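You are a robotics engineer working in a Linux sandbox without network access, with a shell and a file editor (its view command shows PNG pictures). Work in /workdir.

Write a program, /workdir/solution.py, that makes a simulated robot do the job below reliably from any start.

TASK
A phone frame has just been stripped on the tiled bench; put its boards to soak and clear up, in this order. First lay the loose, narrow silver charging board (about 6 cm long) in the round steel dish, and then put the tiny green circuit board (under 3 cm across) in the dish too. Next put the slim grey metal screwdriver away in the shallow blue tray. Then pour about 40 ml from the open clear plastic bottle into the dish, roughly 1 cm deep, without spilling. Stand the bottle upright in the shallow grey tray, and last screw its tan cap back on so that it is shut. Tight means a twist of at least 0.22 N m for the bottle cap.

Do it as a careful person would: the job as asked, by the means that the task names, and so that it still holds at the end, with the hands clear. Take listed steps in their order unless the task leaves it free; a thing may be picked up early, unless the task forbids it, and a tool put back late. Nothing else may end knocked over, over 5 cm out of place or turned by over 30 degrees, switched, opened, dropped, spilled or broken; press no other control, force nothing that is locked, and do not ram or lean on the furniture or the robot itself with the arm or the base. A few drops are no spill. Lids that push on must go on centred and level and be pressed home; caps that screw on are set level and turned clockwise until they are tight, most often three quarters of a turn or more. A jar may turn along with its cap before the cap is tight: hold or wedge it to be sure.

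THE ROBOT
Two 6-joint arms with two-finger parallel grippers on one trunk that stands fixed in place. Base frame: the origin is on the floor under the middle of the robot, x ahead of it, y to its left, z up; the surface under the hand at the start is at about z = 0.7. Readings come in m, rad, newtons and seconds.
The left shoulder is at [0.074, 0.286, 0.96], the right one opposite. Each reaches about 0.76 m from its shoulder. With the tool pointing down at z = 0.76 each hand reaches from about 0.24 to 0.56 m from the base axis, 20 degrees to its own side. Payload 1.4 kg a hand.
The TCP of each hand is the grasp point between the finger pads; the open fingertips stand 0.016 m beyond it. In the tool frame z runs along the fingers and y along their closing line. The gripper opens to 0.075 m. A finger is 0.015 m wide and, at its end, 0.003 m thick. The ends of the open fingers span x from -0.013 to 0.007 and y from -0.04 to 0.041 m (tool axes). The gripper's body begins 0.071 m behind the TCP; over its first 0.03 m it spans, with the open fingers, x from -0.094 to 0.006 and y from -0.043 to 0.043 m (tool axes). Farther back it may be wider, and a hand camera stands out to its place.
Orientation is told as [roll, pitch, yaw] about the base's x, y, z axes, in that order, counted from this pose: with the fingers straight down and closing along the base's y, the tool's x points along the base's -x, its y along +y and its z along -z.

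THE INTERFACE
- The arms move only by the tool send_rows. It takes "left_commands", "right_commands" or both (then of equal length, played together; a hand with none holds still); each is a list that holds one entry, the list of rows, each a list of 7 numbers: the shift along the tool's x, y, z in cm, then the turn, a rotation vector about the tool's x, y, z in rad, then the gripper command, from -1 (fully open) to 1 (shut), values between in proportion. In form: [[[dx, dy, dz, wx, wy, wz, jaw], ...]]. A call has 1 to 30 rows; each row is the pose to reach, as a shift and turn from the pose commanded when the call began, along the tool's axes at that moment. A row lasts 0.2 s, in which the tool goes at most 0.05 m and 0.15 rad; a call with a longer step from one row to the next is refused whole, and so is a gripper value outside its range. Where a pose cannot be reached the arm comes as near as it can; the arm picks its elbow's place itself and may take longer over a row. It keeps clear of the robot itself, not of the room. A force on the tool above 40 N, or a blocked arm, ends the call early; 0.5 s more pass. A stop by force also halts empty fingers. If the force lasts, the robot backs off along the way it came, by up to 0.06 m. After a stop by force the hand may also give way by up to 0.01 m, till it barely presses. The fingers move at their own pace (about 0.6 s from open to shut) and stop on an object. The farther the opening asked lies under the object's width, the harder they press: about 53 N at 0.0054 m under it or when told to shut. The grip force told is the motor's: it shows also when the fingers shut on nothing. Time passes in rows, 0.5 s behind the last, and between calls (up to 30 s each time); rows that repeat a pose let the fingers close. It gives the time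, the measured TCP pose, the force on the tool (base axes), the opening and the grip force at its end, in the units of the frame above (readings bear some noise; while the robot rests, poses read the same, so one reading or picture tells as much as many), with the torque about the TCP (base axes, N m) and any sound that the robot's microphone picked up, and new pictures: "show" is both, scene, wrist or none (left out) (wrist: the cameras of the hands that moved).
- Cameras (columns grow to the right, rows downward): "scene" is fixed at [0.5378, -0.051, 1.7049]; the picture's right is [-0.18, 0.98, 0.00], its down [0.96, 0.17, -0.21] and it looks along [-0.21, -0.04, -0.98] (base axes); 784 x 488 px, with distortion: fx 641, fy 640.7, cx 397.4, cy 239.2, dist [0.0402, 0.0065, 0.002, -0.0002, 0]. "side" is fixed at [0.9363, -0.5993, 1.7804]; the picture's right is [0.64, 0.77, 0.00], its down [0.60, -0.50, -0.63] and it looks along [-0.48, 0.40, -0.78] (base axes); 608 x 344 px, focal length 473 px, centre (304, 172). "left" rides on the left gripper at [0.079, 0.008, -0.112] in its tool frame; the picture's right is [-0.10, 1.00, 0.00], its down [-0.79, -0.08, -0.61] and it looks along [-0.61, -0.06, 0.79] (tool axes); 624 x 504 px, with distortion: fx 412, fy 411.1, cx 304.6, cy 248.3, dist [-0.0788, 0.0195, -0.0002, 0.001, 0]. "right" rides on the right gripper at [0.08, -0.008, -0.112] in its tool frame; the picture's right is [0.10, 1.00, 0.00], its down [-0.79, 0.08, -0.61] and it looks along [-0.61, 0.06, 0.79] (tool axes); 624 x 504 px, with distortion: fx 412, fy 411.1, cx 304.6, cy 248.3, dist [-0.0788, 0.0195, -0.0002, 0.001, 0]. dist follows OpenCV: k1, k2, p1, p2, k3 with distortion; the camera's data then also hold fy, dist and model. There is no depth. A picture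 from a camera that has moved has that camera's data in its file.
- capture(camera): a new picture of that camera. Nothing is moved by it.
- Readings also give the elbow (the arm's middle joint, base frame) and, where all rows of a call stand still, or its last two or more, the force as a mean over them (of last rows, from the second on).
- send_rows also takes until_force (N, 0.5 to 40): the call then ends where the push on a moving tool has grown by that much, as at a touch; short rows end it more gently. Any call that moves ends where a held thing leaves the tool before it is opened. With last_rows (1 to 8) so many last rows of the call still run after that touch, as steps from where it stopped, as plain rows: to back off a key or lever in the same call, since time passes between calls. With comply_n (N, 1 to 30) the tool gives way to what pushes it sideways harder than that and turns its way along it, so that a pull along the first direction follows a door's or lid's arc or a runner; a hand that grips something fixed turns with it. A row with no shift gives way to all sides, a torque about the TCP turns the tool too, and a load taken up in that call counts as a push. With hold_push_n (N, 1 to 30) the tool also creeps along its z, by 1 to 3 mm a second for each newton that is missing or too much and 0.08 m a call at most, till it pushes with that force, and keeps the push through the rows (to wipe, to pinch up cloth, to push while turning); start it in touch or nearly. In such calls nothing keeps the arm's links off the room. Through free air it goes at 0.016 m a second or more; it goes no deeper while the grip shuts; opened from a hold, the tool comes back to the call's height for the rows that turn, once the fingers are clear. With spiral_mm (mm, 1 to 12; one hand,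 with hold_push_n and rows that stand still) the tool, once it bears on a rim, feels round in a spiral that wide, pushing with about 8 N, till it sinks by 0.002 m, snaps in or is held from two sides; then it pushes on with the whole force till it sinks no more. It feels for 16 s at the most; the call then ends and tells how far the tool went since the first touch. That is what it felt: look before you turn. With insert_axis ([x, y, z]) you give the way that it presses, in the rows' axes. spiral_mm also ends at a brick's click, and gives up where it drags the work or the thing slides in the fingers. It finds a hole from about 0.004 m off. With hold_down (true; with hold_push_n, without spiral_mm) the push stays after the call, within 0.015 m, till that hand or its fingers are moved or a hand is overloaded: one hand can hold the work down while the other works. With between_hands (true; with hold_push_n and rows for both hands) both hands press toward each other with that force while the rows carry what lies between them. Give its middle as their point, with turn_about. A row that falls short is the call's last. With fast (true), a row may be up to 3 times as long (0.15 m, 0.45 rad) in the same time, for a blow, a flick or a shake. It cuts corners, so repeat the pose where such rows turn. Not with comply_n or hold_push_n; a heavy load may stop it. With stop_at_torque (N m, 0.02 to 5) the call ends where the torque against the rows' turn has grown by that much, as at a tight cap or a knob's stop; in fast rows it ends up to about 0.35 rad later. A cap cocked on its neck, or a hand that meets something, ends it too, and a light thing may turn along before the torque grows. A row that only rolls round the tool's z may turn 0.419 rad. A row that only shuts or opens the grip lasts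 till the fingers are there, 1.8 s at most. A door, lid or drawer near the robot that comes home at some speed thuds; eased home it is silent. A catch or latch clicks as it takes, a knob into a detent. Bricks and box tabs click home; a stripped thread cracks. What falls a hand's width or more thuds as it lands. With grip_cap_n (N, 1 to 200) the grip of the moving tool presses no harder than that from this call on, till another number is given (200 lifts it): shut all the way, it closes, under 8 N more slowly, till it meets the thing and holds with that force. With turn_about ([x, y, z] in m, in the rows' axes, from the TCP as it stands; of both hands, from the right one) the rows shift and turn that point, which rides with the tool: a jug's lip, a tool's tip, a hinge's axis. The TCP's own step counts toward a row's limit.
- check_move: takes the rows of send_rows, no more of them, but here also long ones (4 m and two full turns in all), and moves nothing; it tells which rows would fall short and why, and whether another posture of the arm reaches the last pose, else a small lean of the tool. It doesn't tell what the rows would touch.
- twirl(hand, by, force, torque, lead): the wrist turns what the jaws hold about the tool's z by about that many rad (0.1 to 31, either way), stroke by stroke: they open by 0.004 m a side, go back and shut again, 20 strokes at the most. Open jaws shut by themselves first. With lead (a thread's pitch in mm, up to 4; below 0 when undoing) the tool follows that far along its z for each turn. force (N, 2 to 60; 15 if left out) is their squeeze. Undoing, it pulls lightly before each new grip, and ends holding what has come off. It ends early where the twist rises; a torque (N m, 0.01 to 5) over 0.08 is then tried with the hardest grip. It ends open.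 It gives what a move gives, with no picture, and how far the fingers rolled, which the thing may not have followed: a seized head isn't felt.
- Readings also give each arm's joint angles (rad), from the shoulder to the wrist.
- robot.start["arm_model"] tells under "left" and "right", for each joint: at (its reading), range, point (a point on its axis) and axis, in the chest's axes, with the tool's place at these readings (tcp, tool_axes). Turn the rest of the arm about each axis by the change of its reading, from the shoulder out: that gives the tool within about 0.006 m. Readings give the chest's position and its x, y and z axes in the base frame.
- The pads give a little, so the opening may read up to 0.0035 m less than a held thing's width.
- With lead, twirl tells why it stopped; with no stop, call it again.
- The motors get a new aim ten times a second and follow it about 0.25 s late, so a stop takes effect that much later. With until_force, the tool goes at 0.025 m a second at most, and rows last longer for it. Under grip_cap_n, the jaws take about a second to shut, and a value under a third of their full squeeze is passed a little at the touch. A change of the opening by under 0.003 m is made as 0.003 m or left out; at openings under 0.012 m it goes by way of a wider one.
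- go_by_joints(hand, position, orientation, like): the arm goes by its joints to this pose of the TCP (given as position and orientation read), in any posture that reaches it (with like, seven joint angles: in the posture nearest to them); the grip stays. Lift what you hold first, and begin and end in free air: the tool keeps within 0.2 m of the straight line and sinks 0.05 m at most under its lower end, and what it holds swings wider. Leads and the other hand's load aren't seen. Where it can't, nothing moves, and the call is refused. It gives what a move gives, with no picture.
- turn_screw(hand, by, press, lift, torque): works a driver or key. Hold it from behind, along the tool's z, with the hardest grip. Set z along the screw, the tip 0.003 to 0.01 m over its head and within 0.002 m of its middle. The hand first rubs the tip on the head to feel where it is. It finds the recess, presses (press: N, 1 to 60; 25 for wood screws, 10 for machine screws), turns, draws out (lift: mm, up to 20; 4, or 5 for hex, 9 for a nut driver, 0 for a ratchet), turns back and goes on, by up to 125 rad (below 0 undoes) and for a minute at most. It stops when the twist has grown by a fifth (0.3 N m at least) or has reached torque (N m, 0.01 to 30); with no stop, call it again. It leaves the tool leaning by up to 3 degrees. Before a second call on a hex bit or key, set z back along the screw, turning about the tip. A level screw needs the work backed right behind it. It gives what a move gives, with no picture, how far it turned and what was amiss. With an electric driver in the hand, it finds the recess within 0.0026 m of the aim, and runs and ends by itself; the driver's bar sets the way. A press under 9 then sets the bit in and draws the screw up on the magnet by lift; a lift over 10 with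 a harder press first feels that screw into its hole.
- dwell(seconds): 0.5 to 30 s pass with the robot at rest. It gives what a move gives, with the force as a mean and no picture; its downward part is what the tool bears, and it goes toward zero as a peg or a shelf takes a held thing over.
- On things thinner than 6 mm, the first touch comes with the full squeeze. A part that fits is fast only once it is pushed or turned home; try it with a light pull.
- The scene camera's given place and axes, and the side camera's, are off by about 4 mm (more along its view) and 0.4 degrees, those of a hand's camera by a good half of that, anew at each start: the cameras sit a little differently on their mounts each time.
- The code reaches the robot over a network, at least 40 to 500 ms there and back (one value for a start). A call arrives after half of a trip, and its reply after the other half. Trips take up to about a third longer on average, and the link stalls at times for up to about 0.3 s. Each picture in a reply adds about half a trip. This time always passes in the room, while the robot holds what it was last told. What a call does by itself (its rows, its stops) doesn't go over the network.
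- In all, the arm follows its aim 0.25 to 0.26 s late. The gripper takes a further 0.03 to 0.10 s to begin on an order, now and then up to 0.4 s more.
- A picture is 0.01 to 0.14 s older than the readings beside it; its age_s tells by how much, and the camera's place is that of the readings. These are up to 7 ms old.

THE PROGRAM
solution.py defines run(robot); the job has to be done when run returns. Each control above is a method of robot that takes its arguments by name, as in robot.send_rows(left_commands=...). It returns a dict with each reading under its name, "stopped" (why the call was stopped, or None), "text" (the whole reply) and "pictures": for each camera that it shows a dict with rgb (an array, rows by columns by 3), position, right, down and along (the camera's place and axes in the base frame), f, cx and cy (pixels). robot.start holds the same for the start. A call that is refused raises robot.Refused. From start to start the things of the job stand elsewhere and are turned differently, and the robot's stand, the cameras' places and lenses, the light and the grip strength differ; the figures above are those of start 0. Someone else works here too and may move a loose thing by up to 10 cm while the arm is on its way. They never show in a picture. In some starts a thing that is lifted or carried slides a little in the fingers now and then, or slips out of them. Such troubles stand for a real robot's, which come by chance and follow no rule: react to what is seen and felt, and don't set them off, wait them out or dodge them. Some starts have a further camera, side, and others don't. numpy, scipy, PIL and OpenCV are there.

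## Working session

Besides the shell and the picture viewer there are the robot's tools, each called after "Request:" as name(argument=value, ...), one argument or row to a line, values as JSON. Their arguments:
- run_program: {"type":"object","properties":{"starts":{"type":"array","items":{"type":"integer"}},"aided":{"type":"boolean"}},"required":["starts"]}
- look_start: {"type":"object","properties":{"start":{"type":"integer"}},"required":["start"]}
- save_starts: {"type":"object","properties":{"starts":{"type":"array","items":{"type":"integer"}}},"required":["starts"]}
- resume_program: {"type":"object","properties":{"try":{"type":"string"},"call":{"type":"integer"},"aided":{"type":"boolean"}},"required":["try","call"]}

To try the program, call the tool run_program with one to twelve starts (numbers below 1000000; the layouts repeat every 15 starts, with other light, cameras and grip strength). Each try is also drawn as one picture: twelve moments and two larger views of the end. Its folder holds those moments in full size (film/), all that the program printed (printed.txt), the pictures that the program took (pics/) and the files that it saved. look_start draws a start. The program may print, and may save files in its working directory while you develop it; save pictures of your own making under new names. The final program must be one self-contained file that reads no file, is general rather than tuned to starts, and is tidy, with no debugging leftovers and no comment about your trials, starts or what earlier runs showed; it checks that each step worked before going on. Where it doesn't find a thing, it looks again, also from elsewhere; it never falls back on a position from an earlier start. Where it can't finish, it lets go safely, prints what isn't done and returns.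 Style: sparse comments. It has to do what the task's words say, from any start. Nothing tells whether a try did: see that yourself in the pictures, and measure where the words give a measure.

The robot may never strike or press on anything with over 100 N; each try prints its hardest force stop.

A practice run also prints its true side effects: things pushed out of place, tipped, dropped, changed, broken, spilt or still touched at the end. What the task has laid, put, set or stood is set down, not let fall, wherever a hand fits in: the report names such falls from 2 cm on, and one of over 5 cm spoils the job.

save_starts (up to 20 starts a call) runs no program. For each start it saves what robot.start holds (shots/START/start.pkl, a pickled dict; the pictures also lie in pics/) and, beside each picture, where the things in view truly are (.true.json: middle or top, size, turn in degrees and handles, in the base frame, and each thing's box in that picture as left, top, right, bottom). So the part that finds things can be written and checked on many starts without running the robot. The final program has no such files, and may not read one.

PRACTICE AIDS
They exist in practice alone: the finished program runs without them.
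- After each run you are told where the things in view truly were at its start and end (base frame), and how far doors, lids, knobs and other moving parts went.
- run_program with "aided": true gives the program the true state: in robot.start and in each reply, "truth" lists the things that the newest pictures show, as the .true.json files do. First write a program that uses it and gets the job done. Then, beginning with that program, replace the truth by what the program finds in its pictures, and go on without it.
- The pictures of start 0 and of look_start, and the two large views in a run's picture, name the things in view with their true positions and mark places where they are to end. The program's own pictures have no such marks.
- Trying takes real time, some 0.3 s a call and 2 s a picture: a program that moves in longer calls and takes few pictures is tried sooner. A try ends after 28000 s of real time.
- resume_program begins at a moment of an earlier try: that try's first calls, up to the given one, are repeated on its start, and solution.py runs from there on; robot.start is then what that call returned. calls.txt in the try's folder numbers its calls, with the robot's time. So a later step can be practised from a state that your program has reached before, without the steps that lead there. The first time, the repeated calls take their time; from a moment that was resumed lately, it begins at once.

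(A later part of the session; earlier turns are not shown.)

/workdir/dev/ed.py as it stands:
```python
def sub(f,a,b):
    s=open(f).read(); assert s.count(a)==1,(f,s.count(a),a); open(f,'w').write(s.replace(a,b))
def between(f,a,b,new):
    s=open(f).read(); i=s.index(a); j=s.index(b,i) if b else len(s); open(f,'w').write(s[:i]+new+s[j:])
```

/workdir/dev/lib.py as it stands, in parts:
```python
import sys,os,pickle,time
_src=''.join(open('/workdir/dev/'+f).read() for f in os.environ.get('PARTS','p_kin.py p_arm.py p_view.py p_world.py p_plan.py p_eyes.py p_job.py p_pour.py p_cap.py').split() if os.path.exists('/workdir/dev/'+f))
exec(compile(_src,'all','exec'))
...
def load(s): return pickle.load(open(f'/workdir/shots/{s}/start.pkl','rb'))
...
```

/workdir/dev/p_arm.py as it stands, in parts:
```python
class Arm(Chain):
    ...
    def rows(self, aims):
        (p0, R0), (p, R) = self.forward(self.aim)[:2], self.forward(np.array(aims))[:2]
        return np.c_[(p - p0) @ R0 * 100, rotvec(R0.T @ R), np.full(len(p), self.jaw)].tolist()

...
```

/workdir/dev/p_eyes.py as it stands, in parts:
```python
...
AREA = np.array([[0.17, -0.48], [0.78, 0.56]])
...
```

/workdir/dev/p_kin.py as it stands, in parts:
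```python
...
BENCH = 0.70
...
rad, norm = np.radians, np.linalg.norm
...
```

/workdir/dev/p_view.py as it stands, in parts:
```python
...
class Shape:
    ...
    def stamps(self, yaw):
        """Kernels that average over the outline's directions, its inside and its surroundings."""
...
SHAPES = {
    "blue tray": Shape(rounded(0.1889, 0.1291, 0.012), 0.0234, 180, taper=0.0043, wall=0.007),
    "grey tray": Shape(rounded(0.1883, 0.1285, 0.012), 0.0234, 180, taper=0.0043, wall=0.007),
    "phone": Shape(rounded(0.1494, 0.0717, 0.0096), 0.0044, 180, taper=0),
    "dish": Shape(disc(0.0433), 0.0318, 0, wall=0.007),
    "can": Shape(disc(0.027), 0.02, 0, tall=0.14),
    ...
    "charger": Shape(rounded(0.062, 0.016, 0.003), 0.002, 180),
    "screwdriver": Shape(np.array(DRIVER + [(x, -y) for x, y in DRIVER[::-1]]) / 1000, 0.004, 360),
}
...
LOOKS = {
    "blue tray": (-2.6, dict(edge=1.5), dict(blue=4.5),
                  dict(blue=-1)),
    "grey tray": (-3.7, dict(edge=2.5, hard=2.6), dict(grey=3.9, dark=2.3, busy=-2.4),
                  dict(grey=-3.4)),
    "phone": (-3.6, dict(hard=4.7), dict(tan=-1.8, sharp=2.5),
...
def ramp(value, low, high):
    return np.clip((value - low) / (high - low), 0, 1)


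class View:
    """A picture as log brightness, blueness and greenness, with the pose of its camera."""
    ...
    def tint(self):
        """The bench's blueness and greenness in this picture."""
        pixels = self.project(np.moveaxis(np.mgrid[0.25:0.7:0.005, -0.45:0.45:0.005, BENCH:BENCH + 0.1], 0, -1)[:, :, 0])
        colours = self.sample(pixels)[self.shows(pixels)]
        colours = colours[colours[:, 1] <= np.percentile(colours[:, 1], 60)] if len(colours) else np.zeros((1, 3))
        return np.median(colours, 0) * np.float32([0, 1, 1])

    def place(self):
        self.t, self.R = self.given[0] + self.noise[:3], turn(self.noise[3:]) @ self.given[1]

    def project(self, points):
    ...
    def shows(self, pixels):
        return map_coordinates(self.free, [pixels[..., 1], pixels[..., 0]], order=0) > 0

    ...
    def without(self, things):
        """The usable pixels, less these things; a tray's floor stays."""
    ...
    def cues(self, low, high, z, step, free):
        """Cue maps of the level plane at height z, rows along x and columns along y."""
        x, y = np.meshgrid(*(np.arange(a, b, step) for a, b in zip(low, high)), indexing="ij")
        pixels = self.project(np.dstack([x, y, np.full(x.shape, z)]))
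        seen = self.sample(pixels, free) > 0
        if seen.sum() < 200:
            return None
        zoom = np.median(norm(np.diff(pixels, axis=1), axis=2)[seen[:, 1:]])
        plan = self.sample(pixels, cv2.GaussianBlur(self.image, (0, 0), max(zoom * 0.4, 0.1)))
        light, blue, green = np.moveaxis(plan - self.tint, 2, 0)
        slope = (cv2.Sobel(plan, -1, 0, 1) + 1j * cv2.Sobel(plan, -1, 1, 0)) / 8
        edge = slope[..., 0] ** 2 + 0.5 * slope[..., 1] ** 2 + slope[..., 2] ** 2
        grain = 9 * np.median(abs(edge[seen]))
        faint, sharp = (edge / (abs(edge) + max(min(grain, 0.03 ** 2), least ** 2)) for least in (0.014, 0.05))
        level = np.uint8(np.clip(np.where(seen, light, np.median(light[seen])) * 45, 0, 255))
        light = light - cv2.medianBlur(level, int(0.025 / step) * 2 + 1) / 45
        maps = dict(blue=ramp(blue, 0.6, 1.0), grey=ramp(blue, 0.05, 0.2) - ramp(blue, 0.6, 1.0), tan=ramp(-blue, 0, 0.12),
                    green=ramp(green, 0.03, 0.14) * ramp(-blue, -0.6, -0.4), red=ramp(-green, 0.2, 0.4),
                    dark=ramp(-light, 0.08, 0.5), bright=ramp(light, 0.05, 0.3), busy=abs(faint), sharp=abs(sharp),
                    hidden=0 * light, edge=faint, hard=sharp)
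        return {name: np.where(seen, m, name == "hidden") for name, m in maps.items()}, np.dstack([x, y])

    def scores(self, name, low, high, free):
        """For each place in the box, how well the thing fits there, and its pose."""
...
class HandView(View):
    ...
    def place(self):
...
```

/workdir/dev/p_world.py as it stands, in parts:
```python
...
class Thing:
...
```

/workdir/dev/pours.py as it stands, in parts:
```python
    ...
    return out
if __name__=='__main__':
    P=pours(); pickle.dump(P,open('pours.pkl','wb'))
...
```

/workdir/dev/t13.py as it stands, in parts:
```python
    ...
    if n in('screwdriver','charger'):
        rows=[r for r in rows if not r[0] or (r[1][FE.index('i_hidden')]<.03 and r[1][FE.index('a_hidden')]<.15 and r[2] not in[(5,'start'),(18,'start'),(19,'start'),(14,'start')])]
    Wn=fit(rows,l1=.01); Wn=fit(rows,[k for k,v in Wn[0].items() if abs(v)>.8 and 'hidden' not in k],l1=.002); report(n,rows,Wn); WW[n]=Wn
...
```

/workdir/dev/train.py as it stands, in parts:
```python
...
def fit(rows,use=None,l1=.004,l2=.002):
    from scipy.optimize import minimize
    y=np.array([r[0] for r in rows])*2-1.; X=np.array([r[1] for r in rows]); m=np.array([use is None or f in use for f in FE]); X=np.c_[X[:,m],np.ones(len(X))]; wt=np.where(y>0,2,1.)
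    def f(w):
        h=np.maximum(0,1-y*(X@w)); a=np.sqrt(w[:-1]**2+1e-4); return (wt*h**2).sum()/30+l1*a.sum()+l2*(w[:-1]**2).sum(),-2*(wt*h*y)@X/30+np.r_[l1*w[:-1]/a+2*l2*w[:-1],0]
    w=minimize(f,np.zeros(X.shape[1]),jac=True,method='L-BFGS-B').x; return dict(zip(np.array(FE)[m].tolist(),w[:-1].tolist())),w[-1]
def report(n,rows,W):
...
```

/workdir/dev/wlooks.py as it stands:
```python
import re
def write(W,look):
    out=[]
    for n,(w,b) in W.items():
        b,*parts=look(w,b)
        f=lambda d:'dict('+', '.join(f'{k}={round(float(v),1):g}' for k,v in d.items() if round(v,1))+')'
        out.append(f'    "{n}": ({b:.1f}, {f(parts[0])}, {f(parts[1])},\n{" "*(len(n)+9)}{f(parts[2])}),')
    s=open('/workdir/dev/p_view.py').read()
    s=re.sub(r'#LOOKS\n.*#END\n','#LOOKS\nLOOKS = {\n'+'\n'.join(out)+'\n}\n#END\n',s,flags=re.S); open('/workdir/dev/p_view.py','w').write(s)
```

```bash
cd /workdir/dev; python - <<'E'
from ed import *
sub('p_view.py','''"""The bench's blueness and greenness in this picture."""''','''"""The bench's colour in this picture."""''')
sub('p_view.py','''        return np.median(colours, 0) * np.float32([0, 1, 1])''','''        return np.float32([np.percentile(colours[:, 0], 75), *np.median(colours[:, 1:], 0)])''')
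sub('p_view.py','''        light, blue, green = np.moveaxis(plan - self.tint, 2, 0)
''','''        shade, blue, green = np.moveaxis(plan - self.tint, 2, 0)
''')
sub('p_view.py','''        level = np.uint8(np.clip(np.where(seen, light, np.median(light[seen])) * 45, 0, 255))
        light = light - cv2.medianBlur(level, int(0.025 / step) * 2 + 1) / 45
''','''        level = np.uint8(np.clip(np.where(seen, shade, np.median(shade[seen])) * 60 + 180, 0, 255))
        light = shade + 3 - cv2.medianBlur(level, int(0.025 / step) * 2 + 1) / 60
''')
sub('p_view.py','''busy=abs(faint), sharp=abs(sharp),
                    hidden=0 * light, edge=faint, hard=sharp)''','''black=ramp(-shade, 0.5, 1.1),
                    busy=abs(faint), sharp=abs(sharp), hidden=0 * light, edge=faint, hard=sharp)''')
E
cat > tr2.py <<'E'
from lib import *
cv2.setNumThreads(1)
CU=['blue','grey','tan','green','red','dark','bright','black','busy','sharp','hidden']; FE=['edge','hard']+['i_'+c for c in CU]+['a_'+c for c in CU]
ORDER=list(SHAPES); LO,HI=AREA; SMALL=('chip','cap','charger','screwdriver')
def look(w,b): return (b,{k:w.get(k,0) for k in('edge','hard')},{c:w.get('i_'+c,0) for c in CU},{c:w.get('a_'+c,0) for c in CU})
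def unlook(L): return {**L[1],**{'i_'+k:v for k,v in L[2].items()},**{'a_'+k:v for k,v in L[3].items()}},L[0]
def view(d):
    rgb=cv2.imdecode(d['png'],1); v=View(dict(d['pic'],rgb=rgb[...,::-1])); v.given=(d['t'],d['R']); v.place(); v.free=cv2.imdecode(d['free'],0); v.rgb=rgb; return v
def box(v,hand):
    g=np.moveaxis(np.mgrid[LO[0]:HI[0]:.01,LO[1]:HI[1]:.01,.7:.8],0,-1)[:,:,0]; ok=v.shows(v.project(g))
    if hand: ok&=norm(g-v.t,axis=2)<.42
    if ok.sum()<10: return None
    return g[ok].min(0)[:2],g[ok].max(0)[:2]
def mine(d,n,v,b):
    sh=SHAPES[n]; T=d['T']; rows=[]; key=(*d['key'],d['hand'])
    free=v.without([Thing(m,T[m]) for m in ORDER[:min(ORDER.index(n),7)] if m not in d['gone']])
    sc,pl=v.scores(n,*b,free)
    if len(sc)<2: return rows
    pad=sh.half*sh.step; M=[v.cues(b[0]-pad,b[1]+pad,BENCH+z,sh.step,free) for z in sh.levels]; org=M[0][1][0,0]; shape=M[0][1].shape
    def feat(p):
        i,j=np.round((p[:2]-org)/sh.step).astype(int); w=np.s_[i-sh.half:i+sh.half+1,j-sh.half:j+sh.half+1]; k=sh.stamps(p[2])
        if min(i,j)<sh.half or i+sh.half>=shape[0] or j+sh.half>=shape[1]: return None
        return np.mean([[(m[c][w].real*k[0]+m[c][w].imag*k[1]).sum() for c in('edge','hard')]+[(m[c][w]*k[r]).sum() for r in(2,3) for c in CU] for m,_ in M],0)
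    dist=norm(pl[:,:2]-T[n][:2],axis=1); ok=dist<(.005 if len(sh.levels)==1 else .01)+(.012 if n=='screwdriver' else 0)
    if ok.any() and n not in d['gone'] and not(d['hand'] and n in d.get('stale',())):
        k=np.where(ok,sc,-99).argmax(); f=feat(pl[k])
        if f is not None and f[FE.index('i_hidden')]<(.05 if n in SMALL else .25) and f[FE.index('a_hidden')]<.35: rows.append((1,f,key,pl[k],sc[k],pl[k]-T[n]))
    sc=np.where(dist>max(.03,sh.radius*(1.3 if len(sh.levels)==1 else 2.2))+.06*(n in d['gone'] and d['hand']),sc,-99)
    if n=='screwdriver' and 'charger' not in d['gone']: sc[norm(pl[:,:2]-T['charger'][:2],axis=1)<.04]=-99
    if d['hand'] and d['gone']-{n} & set(SMALL): pass
    for _ in range(4):
        k=sc.argmax()
        if sc[k]<-90: break
        f=feat(pl[k])
        if f is not None: rows.append((0,f,key,pl[k],sc[k],None))
        sc[norm(pl[:,:2]-pl[k,:2],axis=1)<.025]=-99
    return rows
def fit(rows,use=None,l1=.004,l2=.001,wp=2):
    from scipy.optimize import minimize
    y=np.array([r[0] for r in rows])*2-1.; X=np.array([r[1] for r in rows]); m=np.array([use is None or f in use for f in FE]); X=np.c_[X[:,m],np.ones(len(X))]; wt=np.where(y>0,wp,1.)
    def f(w):
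        h=np.maximum(0,1-y*(X@w)); a=np.sqrt(w[:-1]**2+1e-4); c=np.minimum(h,1.5); return (wt*c*(2*h-c)).sum()/100+l1*a.sum()+l2*(w[:-1]**2).sum(),-2*(wt*c*y)@X/100+np.r_[l1*w[:-1]/a+2*l2*w[:-1],0]
    w=minimize(f,np.zeros(X.shape[1]),jac=True,method='L-BFGS-B').x; return dict(zip(np.array(FE)[m].tolist(),w[:-1].tolist())),w[-1]
def report(n,rows,W):
    w=np.array([W[0].get(f,0) for f in FE]); sc=np.array([r[1]@w+W[1] for r in rows]); y=np.array([r[0] for r in rows]); H=np.array([r[2][2] for r in rows])
    print(n,{k:round(v,1) for k,v in W[0].items() if abs(v)>.12},round(W[1],2))
    for h in (False,True):
        if ((y==1)&(H==h)).any(): print('   ','hand ' if h else 'scene','pos',((y==1)&(H==h)).sum(),np.sort(sc[(y==1)&(H==h)])[:7].round(1),'neg',np.sort(sc[(y==0)&(H==h)])[::-1][:7].round(1))
    return sc,y
if __name__=='__main__':
    part,of=map(int,sys.argv[1].split('/')); D=pickle.load(open('set.pkl','rb'))[part::of]
    for n in sys.argv[2:]:
        t0=time.time(); n=n.replace('_',' ')
        try: W,OLD=pickle.load(open(f'tr_{n}.pkl','rb'))
        except FileNotFoundError: W,OLD=unlook(LOOKS[n]),[]
        LOOKS[n]=look(*W); rows=[]
        for d in D:
            if d['hand'] and n in('phone','can','bottle','grey tray'): continue
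            v=view(d); b=box(v,d['hand'])
            if b is not None: rows+=mine(d,n,v,b)
        keys={r[2] for r in rows}; ALL=[r for r in OLD if not(r[0] and r[2] in keys)]+rows
        W=fit(ALL); pickle.dump((W,ALL),open(f'tr_{n}.pkl','wb')); report(n,ALL,W); print('    %.0fs'%(time.time()-t0),flush=True)
E
export OMP_NUM_THREADS=1; (timeout 570 python tr2.py 0/4 screwdriver cap dish blue_tray > /tmp/t1.txt 2>&1 &  timeout 570 python tr2.py 0/4 charger chip can bottle grey_tray phone > /tmp/t2.txt 2>&1; wait); cat /tmp/t1.txt /tmp/t2.txt
```

```text
screwdriver {'edge': 0.2, 'i_grey': 2.0, 'i_tan': -2.6, 'i_dark': 3.3, 'i_bright': -0.9, 'i_black': -3.2, 'i_busy': 1.3, 'i_sharp': 0.5, 'a_grey': -2.6, 'a_tan': -0.6, 'a_black': -0.3, 'a_busy': -0.2, 'a_sharp': -0.6, 'a_hidden': -4.2} -1.5
    scene pos 35 [0.  0.4 0.4 0.5 0.7 0.9 0.9] neg [-0.2 -0.2 -0.3 -0.4 -0.5 -0.5 -0.7]
    hand  pos 17 [0.4 0.8 0.8 1.  1.  1.  1. ] neg [-0.4 -0.4 -0.4 -0.6 -0.6 -0.6 -0.7]
    361s
cap {'edge': 3.6, 'hard': 2.2, 'i_tan': 0.4, 'i_dark': -0.4, 'i_black': -0.3, 'i_busy': -2.4, 'i_hidden': -0.4, 'a_grey': -0.1, 'a_tan': -0.3, 'a_busy': -0.4} -2.57
    scene pos 49 [1.1 1.1 1.2 1.2 1.4 1.4 1.4] neg [-0.7 -0.8 -0.8 -0.9 -0.9 -0.9 -0.9]
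    hand  pos 26 [0.5 0.6 0.8 0.9 0.9 0.9 1. ] neg [-0.6 -0.8 -0.9 -0.9 -0.9 -0.9 -0.9]
    20s
dish {'edge': 1.9, 'hard': 3.0, 'i_grey': 1.1, 'i_tan': -0.7, 'i_dark': 0.7, 'i_bright': 1.8, 'i_busy': 0.2, 'i_sharp': 0.5, 'a_grey': -0.6, 'a_hidden': 0.6} -3.8
    scene pos 49 [0.3 0.8 0.9 1.  1.  1.1 1.1] neg [-0.7 -0.7 -0.7 -0.7 -0.8 -0.8 -0.9]
    hand  pos 27 [0.8 0.8 0.9 1.  1.  1.  1.2] neg [-0.5 -0.7 -0.8 -0.9 -1.  -1.  -1.1]
    21s
blue tray {'edge': 0.4, 'hard': 0.6, 'i_blue': 3.0, 'i_grey': -0.1, 'i_black': 0.2, 'a_busy': 0.3, 'a_sharp': 0.7} -2.27
    scene pos 46 [0.8 0.8 0.8 0.9 1.  1.4 1.6] neg [-0.9 -0.9 -0.9 -0.9 -1.  -1.  -1. ]
    hand  pos 4 [1.7 1.7 1.9 2. ] neg [-0.9 -0.9 -1.  -1.  -1.  -1.  -1. ]
    97s
charger {'edge': 1.2, 'hard': 1.5, 'i_grey': 2.0, 'i_dark': -4.2, 'i_black': -0.7, 'i_busy': 1.3, 'i_sharp': 0.9, 'a_blue': -3.0, 'a_grey': -2.2, 'a_tan': -0.7, 'a_black': 0.5, 'a_busy': -3.5, 'a_hidden': -2.8} -1.49
    scene pos 21 [-0.9  0.2  0.2  0.2  0.3  0.4  0.4] neg [ 0.5  0.  -0.  -0.  -0.1 -0.3 -0.3]
    hand  pos 21 [-0.3  0.2  0.2  0.8  1.1  1.2  1.4] neg [-0.  -0.6 -0.6 -0.6 -0.6 -0.7 -0.7]
    144s
chip {'edge': 0.7, 'hard': 0.7, 'i_grey': -0.2, 'i_tan': -1.6, 'i_green': 2.7, 'i_dark': 0.5, 'i_black': -0.3, 'i_sharp': 0.4, 'a_tan': -0.2, 'a_busy': -1.0} -1.57
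    scene pos 41 [1.6 1.6 1.7 1.7 1.7 1.7 1.8] neg [-0.7 -0.9 -0.9 -0.9 -1.  -1.  -1. ]
    hand  pos 59 [0.8 0.8 0.9 0.9 0.9 1.  1. ] neg [-0.8 -0.9 -0.9 -0.9 -0.9 -0.9 -0.9]
    157s
can {'edge': 3.3, 'hard': 2.9, 'i_tan': 0.8, 'i_green': -2.3, 'i_red': 0.8, 'i_dark': 0.7, 'i_bright': 0.4, 'i_busy': 0.3, 'i_sharp': 4.0, 'a_grey': 0.2, 'a_tan': 0.3, 'a_green': -1.3, 'a_dark': 0.5, 'a_black': -1.0, 'a_busy': 0.6, 'a_sharp': 0.9} -5.61
    scene pos 43 [0.5 0.6 0.6 0.7 0.7 0.7 0.8] neg [-0.5 -0.6 -0.6 -0.6 -0.7 -0.7 -0.7]
    13s
bottle {'edge': 2.5, 'hard': 0.8, 'i_grey': 3.6, 'i_black': -2.5, 'a_tan': 1.5, 'a_black': -2.3, 'a_hidden': -0.8} -1.72
    scene pos 47 [0.5 0.8 0.8 0.8 0.8 0.8 0.9] neg [-0.7 -0.8 -0.8 -0.8 -0.8 -0.8 -0.8]
    14s
grey tray {'edge': 1.6, 'hard': 1.9, 'i_blue': -1.6, 'i_grey': 2.4, 'i_black': -0.9, 'a_grey': -2.1, 'a_hidden': 0.5} -3.13
    scene pos 44 [0.3 0.4 0.7 1.2 1.4 1.5 1.5] neg [-0.7 -0.8 -0.8 -0.8 -0.9 -0.9 -0.9]
    56s
phone {'edge': 2.3, 'hard': 1.8, 'i_black': -1.5, 'i_busy': 0.9, 'a_grey': -0.3, 'a_tan': 2.3} -3.83
    scene pos 48 [0.3 0.7 0.8 0.9 1.  1.  1.1] neg [-0.7 -0.7 -0.8 -0.8 -0.8 -0.9 -0.9]
    31s
```

```bash
cd /workdir/dev; export OMP_NUM_THREADS=1; (for p in 1/4 2/4 3/4; do python tr2.py $p screwdriver cap dish; done > /tmp/t1.txt 2>&1 &  for p in 1/4 2/4 3/4; do python tr2.py $p charger chip can bottle grey_tray phone blue_tray; done > /tmp/t2.txt 2>&1; wait); tail -12 /tmp/t1.txt; tail -26 /tmp/t2.txt
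```

```text
Still running in the background as job /tmp/bash_jobs.1000/2f086117a2f7 (pid 9138).
```

```bash
ls /tmp/bash_jobs.1000/2f086117a2f7; cat /tmp/bash_jobs.1000/2f086117a2f7/rc 2>/dev/null; pgrep -af tr2.py; tail -12 /tmp/t1.txt | cut -c1-260; tail -26 /tmp/t2.txt | cut -c1-260
```

```text
pid
rc
stderr
stdout
waiter
0
screwdriver {'edge': -0.5, 'hard': 2.7, 'i_grey': 1.9, 'i_tan': -4.5, 'i_dark': 3.2, 'i_bright': 0.5, 'i_black': -2.8, 'i_busy': -0.9, 'i_sharp': 3.1, 'a_grey': -6.5, 'a_tan': -1.7, 'a_green': -2.1, 'a_dark': -7.4, 'a_bright': 1.6, 'a_busy': 2.5, 'a_sharp': -2
    scene pos 138 [-1.7 -1.3 -1.3 -1.3 -1.2 -1.2 -0.7] neg [0.7 0.6 0.4 0.3 0.2 0.2 0.2]
    hand  pos 89 [-1.1 -0.9 -0.3 -0.2 -0.1 -0.1 -0.1] neg [-0.1 -0.1 -0.1 -0.1 -0.1 -0.1 -0.2]
    406s
cap {'edge': 3.5, 'hard': 2.6, 'i_tan': 0.9, 'i_dark': -2.5, 'i_bright': 0.8, 'i_busy': -1.4, 'i_sharp': 1.2, 'i_hidden': -1.0, 'a_grey': 0.1, 'a_tan': -1.8, 'a_dark': 1.3, 'a_bright': -2.1, 'a_black': -2.3, 'a_busy': -1.5, 'a_sharp': -0.2, 'a_hidden': -0.8} -
    scene pos 197 [-3.5  0.5  0.7  1.5  1.6  1.6  1.7] neg [-0.4 -0.5 -0.6 -0.7 -0.7 -0.7 -0.7]
    hand  pos 99 [-0.1 -0.1  0.2  0.2  0.4  0.5  0.5] neg [-0.4 -0.4 -0.5 -0.6 -0.6 -0.6 -0.7]
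    23s
dish {'edge': 1.8, 'hard': 3.7, 'i_grey': 1.7, 'i_tan': -1.2, 'i_dark': 0.5, 'i_bright': 1.7, 'i_busy': 2.0, 'i_sharp': 0.2, 'i_hidden': 0.7, 'a_grey': -0.9, 'a_tan': -0.2, 'a_black': -0.4, 'a_hidden': 1.3} -5.16
    scene pos 199 [0.6 0.8 0.8 1.  1.  1.  1.1] neg [-0.8 -0.8 -0.8 -0.8 -0.8 -0.8 -0.8]
    hand  pos 99 [-0.3  0.8  0.8  0.8  0.9  1.   1. ] neg [-0.5 -0.7 -0.8 -0.8 -0.8 -0.8 -0.9]
    25s
    hand  pos 21 [0.8 1.2 1.2 1.7 1.8 2.2 2.3] neg [-0.8 -0.9 -0.9 -0.9 -0.9 -0.9 -0.9]
    115s
charger {'edge': 1.5, 'hard': 2.2, 'i_grey': 2.2, 'i_tan': -1.5, 'i_dark': -7.1, 'i_bright': 0.2, 'i_black': -0.5, 'i_busy': 2.7, 'i_sharp': 1.6, 'a_blue': -4.2, 'a_grey': -5.4, 'a_dark': 0.5, 'a_bright': -1.1, 'a_busy': -6.4, 'a_hidden': -3.4} -2.35
    scene pos 88 [-1.8 -0.1  0.1  0.1  0.2  0.2  0.2] neg [ 0.2  0.1  0.   0.  -0.  -0.1 -0.1]
    hand  pos 70 [-0.6 -0.4 -0.4  0.   0.1  0.7  0.8] neg [ 1.   0.  -0.3 -0.3 -0.3 -0.3 -0.4]
    154s
chip {'edge': 1.5, 'i_grey': -0.4, 'i_tan': -1.9, 'i_green': 3.3, 'i_sharp': 0.5, 'a_tan': -0.8, 'a_green': -1.0, 'a_bright': 0.2, 'a_busy': -0.5, 'a_sharp': -0.5, 'a_hidden': -0.4} -1.59
    scene pos 160 [-1.1  0.   1.7  1.8  1.8  1.8  1.8] neg [-0.6 -0.7 -0.8 -0.8 -0.8 -0.8 -0.8]
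    hand  pos 244 [0.7 0.8 0.9 0.9 0.9 0.9 1. ] neg [-0.7 -0.8 -0.8 -0.9 -0.9 -0.9 -0.9]
    157s
can {'edge': 3.3, 'hard': 3.4, 'i_tan': 1.1, 'i_green': -2.3, 'i_red': 0.7, 'i_dark': 0.4, 'i_bright': 0.4, 'i_black': -0.2, 'i_sharp': 5.7, 'i_hidden': 0.6, 'a_grey': 0.6, 'a_green': -2.3, 'a_dark': 0.7, 'a_black': -1.6, 'a_sharp': 1.0, 'a_hidden': 0.8} -6.08
    scene pos 159 [0.3 0.3 0.5 0.5 0.8 0.9 0.9] neg [-0.6 -0.7 -0.7 -0.7 -0.7 -0.7 -0.7]
    14s
bottle {'edge': 4.6, 'hard': 2.4, 'i_grey': 1.6, 'i_tan': -1.9, 'i_dark': -0.1, 'i_black': -1.3, 'i_busy': 0.4, 'a_grey': -2.0, 'a_tan': 2.4, 'a_dark': -0.7, 'a_bright': -0.2, 'a_black': -2.0, 'a_busy': -0.6, 'a_sharp': -1.0, 'a_hidden': -1.7} -2.3
    scene pos 192 [0.  0.5 0.8 0.8 0.8 0.8 0.8] neg [-0.5 -0.6 -0.7 -0.7 -0.8 -0.8 -0.8]
    14s
grey tray {'edge': 2.4, 'hard': 2.4, 'i_blue': -2.1, 'i_grey': 3.2, 'i_dark': 1.2, 'i_black': -1.2, 'a_grey': -2.9, 'a_tan': -0.2, 'a_hidden': 0.3} -4.0
    scene pos 187 [0.5 0.5 0.6 0.6 0.7 0.8 0.9] neg [-0.5 -0.6 -0.7 -0.7 -0.8 -0.8 -0.9]
    57s
phone {'edge': 1.8, 'hard': 1.5, 'i_grey': 0.3, 'i_tan': -2.2, 'i_dark': 1.3, 'i_black': -1.0, 'i_busy': 0.9, 'a_grey': -0.2, 'a_tan': 3.4, 'a_green': -0.2, 'a_bright': -1.4, 'a_hidden': 1.5} -4.02
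    scene pos 198 [-0.2  0.1  0.6  0.8  0.8  0.9  0.9] neg [-0.6 -0.6 -0.6 -0.7 -0.7 -0.7 -0.7]
    34s
blue tray {'edge': 0.6, 'hard': 0.7, 'i_blue': 3.9, 'i_black': 0.4, 'a_sharp': 0.2, 'a_hidden': 0.3} -2.32
    scene pos 194 [0.2 1.  1.  1.  1.  1.  1. ] neg [-0.9 -0.9 -0.9 -0.9 -1.  -1.  -1. ]
    hand  pos 28 [0.8 1.2 1.2 1.7 1.8 2.  2.2] neg [-0.8 -0.8 -0.9 -0.9 -0.9 -0.9 -0.9]
    108s
```

```bash
cd /workdir/dev; wc -l p_*.py xrun.py y5.py tr2.py wlooks.py mkset.py; cat b.sh; cat p_view.py | cut -c1-220
```

```text
  157 p_arm.py
  150 p_cap.py
  111 p_eyes.py
  203 p_job.py
  132 p_kin.py
  128 p_plan.py
  211 p_pour.py
   19 p_run.py
  262 p_view.py
  156 p_world.py
   65 xrun.py
   49 y5.py
   62 tr2.py
    9 wlooks.py
   61 mkset.py
 1775 total
#!/bin/bash
cd /workdir/dev; ./mk.sh p_kin.py p_arm.py p_view.py p_world.py p_plan.py p_eyes.py p_job.py p_pour.py p_cap.py p_run.py xrun.py ${1:-y5.py}; python -m pyflakes ../solution.py 2>/dev/null | head; python -c "import ast;ast.parse(open('../solution.py').read())"


def rounded(length, width, radius):
    arcs = np.linspace(0, np.pi / 2, 9) + np.arange(4)[:, None] * np.pi / 2
    corners = np.array([[1, 1], [-1, 1], [-1, -1], [1, -1]]) * [length / 2 - radius, width / 2 - radius]
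    return (corners[:, None] + radius * heading(arcs)[..., :2]).reshape(-1, 2)


def disc(radius):
    return rounded(2 * radius, 2 * radius, radius)


def along(line, count):
    """Evenly spaced points of a polyline, and its directions there."""
    way = np.r_[0, np.cumsum(norm(np.diff(line, axis=0), axis=1) + 1e-9)]
    at = (np.arange(count) + 0.5) / count * way[-1]
    before, points, after = (np.column_stack([np.interp(at + d, way, c) for c in line.T]) for d in (-3e-4, 0, 3e-4))
    return points, (after - before) / norm(after - before, axis=1)[:, None]


class Shape:
    """An outline, the height at which it shows, and the turn after which it looks the same."""

    def __init__(self, outline, height, period, taper=None, tall=0.0, wall=0.0):
        self.outline, self.height, self.period = np.array(outline, float), height, rad(period)
        self.taper, self.wall, self.top = taper, wall, max(height, tall)
        self.levels = np.array([0.1, 0.4, 0.7]) * tall if tall else [height]
        self.radius = norm(self.outline, axis=1).max()
        self.step = 0.003 if self.radius > 0.06 else 0.002 if tall else 0.0015
        self.half = int((self.radius + 0.016) / self.step)
        closed = np.c_[self.outline, np.zeros(len(self.outline))][np.r_[:len(self.outline), 0]]
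        self.points, self.tangents = along(closed, int(np.clip(self.radius * 1600, 48, 100)))
        self.normals = np.cross(self.tangents, UP)

    @functools.cache
    def stamps(self, yaw):
        """Kernels that average over the outline's directions, its inside and its surroundings."""
        M, size = turn_about(UP, yaw)[:2].T, (2 * self.half + 1,) * 2
        rim, body = np.zeros(size, complex), np.zeros(size, np.uint8)
        points, normals, weights = self.points, self.normals, np.ones(len(self.points)) / len(self.points)
        length, width = self.outline.max(0)
        if length > 3 * width:
            # A slim thing's sides end with it, unlike a joint between tiles.
            x, y = grid(np.outer([-1, 1], length + np.linspace(0.004, 0.014, 8)), [-width, width])
            points, normals = np.r_[points, np.c_[x, y, 0 * x]], np.r_[normals, heading(0 * x + np.pi / 2)]
            weights = np.r_[weights, 0 * x - 0.7 / len(x)]
        np.add.at(rim, tuple(np.int32(np.round(points @ M / self.step + self.half)).T), (normals @ M @ [1, 1j]) ** 2 * weights)
        cv2.fillPoly(body, [np.int32((self.outline @ M[:2] / self.step + self.half)[:, ::-1] * 16)], 1, shift=4)
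        depth = (cv2.distanceTransform(body, cv2.DIST_L2, 5) - cv2.distanceTransform(1 - body, cv2.DIST_L2, 5)) * self.step
        inside, around = depth > min(0.004, depth.max() / 3), (depth < -0.005) & (depth > -0.014)
        return [np.float32(kernel) for kernel in (rim.real, rim.imag, inside / inside.sum(), around / around.sum())]


CHIP = [(12.6, -12.3), (14.2, 5.9), (10.8, 11.5), (-8.2, 12.3), (-13.4, 4.3), (-14.2, -1.3), (-8.4, -1.5), (-7.4, -7.7), (0.6, -11.3)]
DRIVER = [(-49.5, -4.2), (17, -4.2), (21.5, -2.8), (30.5, -2.2), (30.5, -0.8), (49.5, -0.8)]
BOTTLE = np.array([(35.1, 0, 50), (35.1, 0, 103), (28, 0, 118), (12.2, 0, 133), (12.2, 0, 156)]) / 1000
SHAPES = {
    "blue tray": Shape(rounded(0.1889, 0.1291, 0.012), 0.0234, 180, taper=0.0043, wall=0.007),
    "grey tray": Shape(rounded(0.1883, 0.1285, 0.012), 0.0234, 180, taper=0.0043, wall=0.007),
    "phone": Shape(rounded(0.1494, 0.0717, 0.0096), 0.0044, 180, taper=0),
    "dish": Shape(disc(0.0433), 0.0318, 0, wall=0.007),
    "can": Shape(disc(0.027), 0.02, 0, tall=0.14),
    "bottle": Shape(disc(0.0355), 0.02, 0, tall=0.156),
    "chip": Shape(np.array(CHIP) / 1000, 0.001, 360),
    "cap": Shape(disc(0.016), 0.022, 0, taper=0),
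    "charger": Shape(rounded(0.062, 0.016, 0.003), 0.002, 180),
    "screwdriver": Shape(np.array(DRIVER + [(x, -y) for x, y in DRIVER[::-1]]) / 1000, 0.004, 360),
}
#LOOKS
LOOKS = {
    "blue tray": (-2.6, dict(edge=1.5), dict(blue=4.5),
                  dict(blue=-1)),
    "grey tray": (-3.7, dict(edge=2.5, hard=2.6), dict(grey=3.9, dark=2.3, busy=-2.4),
                  dict(grey=-3.4)),
    "phone": (-3.6, dict(hard=4.7), dict(tan=-1.8, sharp=2.5),
              dict(grey=-5.5, tan=1.5, bright=-5.8)),
    "dish": (-4.2, dict(edge=1.7, hard=6.1), dict(tan=-3.3, dark=4.7, sharp=0.2),
             dict()),
    "can": (-7.0, dict(edge=3.9, hard=2.8), dict(grey=1.6, tan=1.4, red=2.8, sharp=4.2),
            dict(green=-2.3, busy=1.3, sharp=1.9)),
    "bottle": (-1.8, dict(edge=3.1, hard=3), dict(tan=-2.9, dark=-2.8, busy=3),
               dict(grey=-3.5, dark=-3.5, sharp=-1.2)),
    "cap": (-3.7, dict(edge=5.1, hard=3.4), dict(busy=-2.9),
            dict()),
    "chip": (-4.3, dict(edge=2, hard=2), dict(grey=1.3, tan=-2.3, green=4, sharp=1.3),
             dict()),
    "charger": (-3.9, dict(hard=2.5), dict(grey=1.8, tan=-3.1, dark=-5.7, busy=4.5),
                dict(grey=-9.7, dark=-4.8)),
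    "screwdriver": (-3.9, dict(hard=5.7), dict(grey=0.9, tan=-1.8),
                    dict(grey=-7.4, tan=-3.8, dark=-10.7, busy=5.8)),
}
#END


def ramp(value, low, high):
    return np.clip((value - low) / (high - low), 0, 1)


class View:
    """A picture as log brightness, blueness and greenness, with the pose of its camera."""

    MIX = np.array([[0.33, 0.34, 0.33], [-1, 0, 1], [-0.5, 1, -0.5]], np.float32)

    def __init__(self, picture):
        light = np.log(cv2.GaussianBlur(picture["rgb"].astype(np.float32), (0, 0), 0.7) + 10)
        self.image = light @ self.MIX.T
        self.free = np.ones(light.shape[:2], np.uint8)
        self.focus = np.array([picture["f"], picture.get("fy", picture["f"])])
        self.centre = np.array([picture["cx"], picture["cy"]])
        self.dist = np.array(picture.get("dist", np.zeros(5)))
        self.t = np.array(picture["position"], float)
        self.R = nearest_rotation(np.column_stack([picture["right"], picture["down"], picture["along"]]))
        self.given, self.arm, self.matches = (self.t, self.R), None, []
        self.noise, self.spread = np.zeros(6), np.repeat([0.005, rad(0.45)], 3)
        cv2.rectangle(self.free, (0, 0), self.free.shape[::-1], 0, 7)
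        self.place()

    def tint(self):
        """The bench's colour in this picture."""
        pixels = self.project(np.moveaxis(np.mgrid[0.25:0.7:0.005, -0.45:0.45:0.005, BENCH:BENCH + 0.1], 0, -1)[:, :, 0])
        colours = self.sample(pixels)[self.shows(pixels)]
        colours = colours[colours[:, 1] <= np.percentile(colours[:, 1], 60)] if len(colours) else np.zeros((1, 3))
        return np.float32([np.percentile(colours[:, 0], 75), *np.median(colours[:, 1:], 0)])

    def place(self):
        self.t, self.R = self.given[0] + self.noise[:3], turn(self.noise[3:]) @ self.given[1]

    def project(self, points):
        c = (points - self.t) @ self.R
        x, y = np.moveaxis(np.clip(c[..., :2] / np.maximum(c[..., 2:], 1e-3), -1.3, 1.3), -1, 0)
        k1, k2, p1, p2, k3 = self.dist
        r = x * x + y * y
        scale = 1 + r * (k1 + r * (k2 + r * k3))
        bent = [x * scale + 2 * p1 * x * y + p2 * (r + 2 * x * x), y * scale + 2 * p2 * x * y + p1 * (r + 2 * y * y)]
        return np.stack(bent, -1) * self.focus + self.centre

    def shows(self, pixels):
        return map_coordinates(self.free, [pixels[..., 1], pixels[..., 0]], order=0) > 0

    def sample(self, pixels, image=None):
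        u = pixels.astype(np.float32)
        image = self.image if image is None else image
        return cv2.remap(image, u[..., 0], u[..., 1], cv2.INTER_LINEAR, borderMode=cv2.BORDER_REPLICATE)

    def cover(self, mask, points, margin, value=0):
        hull = cv2.convexHull(np.int32(np.round(self.project(points))))
        cv2.fillConvexPoly(mask, hull, value)
        return cv2.polylines(mask, [hull], True, 0, 2 * margin + 1)

    def slopes(self, points, shift):
        return (self.project(points + shift * 1e-4) - self.project(points)) / 1e-4

    def match(self, points, tangents, reach, polarity=None):
        """Which of the points have an edge within reach pixels, that edge's pixel, and its normal."""
        pixels, way = self.project(points), self.slopes(points, tangents)
        way /= norm(way, axis=1)[:, None] + 1e-9
        normals, steps = way[:, ::-1] * [1, -1], np.arange(-reach - 0.75, reach + 0.8, 0.25)
        lines = pixels[:, None] + steps[:, None] * normals[:, None]
        profile = sum(self.sample(lines + side * way[:, None]) for side in (-1.5, 0, 1.5)) / 3
        change = profile[:, 6:] - profile[:, :-6]
        strength = norm(change, axis=2) if polarity is None else change @ polarity
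        peak = np.pad((strength[:, 1:-1] >= strength[:, 2:]) & (strength[:, 1:-1] >= strength[:, :-2]), [(0, 0), (1, 1)])
        strength = strength * peak
        best = (strength * np.exp(-0.5 * (steps[3:-3] / reach) ** 2)).argmax(1)
        rows = np.arange(len(points))
        good = (strength[rows, best] > 0.03) & self.shows(pixels) & self.shows(lines[rows, best + 3])
        return good, lines[rows, best + 3][good], normals[good]

    def misfit(self, points, pixels, normals):
        """Distances to matched edges in pixels, and their change for a shift of the points."""
        gain = np.stack([(self.slopes(points, axis) * normals).sum(1) for axis in np.eye(3)], 1)
        return ((self.project(points) - pixels) * normals).sum(1), gain

    def without(self, things):
        """The usable pixels, less these things; a tray's floor stays."""
        free = self.free.copy()
        for thing in things:
            shape = thing.shape
            rims = [thing.carry(shape.points + UP * z) for z in (0, shape.top)]
            if ((np.vstack(rims) - self.t) @ self.R[:, 2]).min() < 0.01:
                continue
            clear = np.ones_like(free)
            self.cover(clear, np.vstack(rims), 3)
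            if "tray" in thing.name:
                inner = [thing.carry(shape.points - shape.normals * 0.008 + UP * z) for z in (0, shape.top)]
                clear |= np.bitwise_and(*[self.cover(np.zeros_like(free), rim, 1, 1) for rim in inner])
            free &= clear
        return free

    def cues(self, low, high, z, step, free):
        """Cue maps of the level plane at height z, rows along x and columns along y."""
        x, y = np.meshgrid(*(np.arange(a, b, step) for a, b in zip(low, high)), indexing="ij")
        pixels = self.project(np.dstack([x, y, np.full(x.shape, z)]))
        seen = self.sample(pixels, free) > 0
        if seen.sum() < 200:
            return None
        zoom = np.median(norm(np.diff(pixels, axis=1), axis=2)[seen[:, 1:]])
        plan = self.sample(pixels, cv2.GaussianBlur(self.image, (0, 0), max(zoom * 0.4, 0.1)))
        shade, blue, green = np.moveaxis(plan - self.tint, 2, 0)
        slope = (cv2.Sobel(plan, -1, 0, 1) + 1j * cv2.Sobel(plan, -1, 1, 0)) / 8
        edge = slope[..., 0] ** 2 + 0.5 * slope[..., 1] ** 2 + slope[..., 2] ** 2
        grain = 9 * np.median(abs(edge[seen]))
        faint, sharp = (edge / (abs(edge) + max(min(grain, 0.03 ** 2), least ** 2)) for least in (0.014, 0.05))
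        level = np.uint8(np.clip(np.where(seen, shade, np.median(shade[seen])) * 60 + 180, 0, 255))
        light = shade + 3 - cv2.medianBlur(level, int(0.025 / step) * 2 + 1) / 60
        maps = dict(blue=ramp(blue, 0.6, 1.0), grey=ramp(blue, 0.05, 0.2) - ramp(blue, 0.6, 1.0), tan=ramp(-blue, 0, 0.12),
                    green=ramp(green, 0.03, 0.14) * ramp(-blue, -0.6, -0.4), red=ramp(-green, 0.2, 0.4),
                    dark=ramp(-light, 0.08, 0.5), bright=ramp(light, 0.05, 0.3), black=ramp(-shade, 0.5, 1.1),
                    busy=abs(faint), sharp=abs(sharp), hidden=0 * light, edge=faint, hard=sharp)
        return {name: np.where(seen, m, name == "hidden") for name, m in maps.items()}, np.dstack([x, y])

    def scores(self, name, low, high, free):
        """For each place in the box, how well the thing fits there, and its pose."""
        shape, (bias, rim, inside, around) = SHAPES[name], LOOKS[name]
        pad, layers = shape.half * shape.step, 0
        for z in shape.levels:
            found = self.cues(np.subtract(low, pad), np.add(high, pad), BENCH + z, shape.step, free)
            if found is None:
                return np.array([-9.0]), np.zeros((1, 3))
            maps, places = found
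            edge, *areas = (sum(weight * maps[cue] for cue, weight in cues.items()) + 0 * maps["busy"] for cues in (rim, inside, around))
            layers += np.float32([edge.real, edge.imag, *areas]) / len(shape.levels)
        best, yaws = np.full(places.shape[:2], -99.0), np.zeros(places.shape[:2])
        for yaw in np.linspace(0, shape.period, int(shape.period * shape.radius / shape.step / 2.6) + 1, endpoint=False):
            score = sum(cv2.filter2D(layer, -1, kernel) for layer, kernel in zip(layers, shape.stamps(yaw)))
            yaws[score > best], best = yaw, np.maximum(score, best)
        core = np.s_[shape.half:-shape.half, shape.half:-shape.half]
        return best[core].ravel() + bias, np.dstack([places, yaws])[core].reshape(-1, 3)


FINGER_EDGE = np.array([[-32.5, -0.5, -25], [-5.9, -0.5, 12.5], [6.5, -0.5, 12.5], [6.5, 2, 12.5], [6.5, 6.6, -13.6], [6.5, 19.9, -45]]) / 1000
FINGER_BULK = np.vstack([FINGER_EDGE, [[-0.056, 0, -0.058], [0.0065, 0.024, -0.058]]])


def finger(points, side, width):
    return (points + [0, width / 2, 0]) * [1, side, 1]


class HandView(View):
    """A picture from a hand's camera, placed by the arm's calibration."""

    def __init__(self, picture, arm):
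        self.q, self.play, self.width = arm.q, arm.play, arm.width
        super().__init__(picture)
        self.arm, self.spread = arm, np.repeat([0.0004, rad(0.06)], 3)
        self.place()
        for side in (-1, 1):
            self.cover(self.free, self.tcp + finger(FINGER_BULK, side, self.width) @ self.axes.T, 6)
        self.free[int(0.73 * len(self.free)):] = 0

    def place(self):
        arm = self.arm
        if arm:
            p, R, A, P = arm.forward(self.q + arm.error(self.q, self.play))
            holder = R @ turn(arm.twist)
            eye, self.axes = holder @ arm.eye, turn(self.noise[3:]) @ holder
            self.t, self.R = p + eye + arm.shift + self.noise[:3], self.axes @ arm.lens
            self.tcp = self.t - self.axes @ arm.eye
            joints, zero = np.vstack([np.cross(A, p + eye - P).T, A.T]), np.zeros((3, 6))
            self.moves = np.hstack([joints - np.vstack([arm.home, zero]), joints * arm.load(self.q),
                                    np.vstack([np.cross(R.T, eye).T, R]), np.eye(6, 3)])
```

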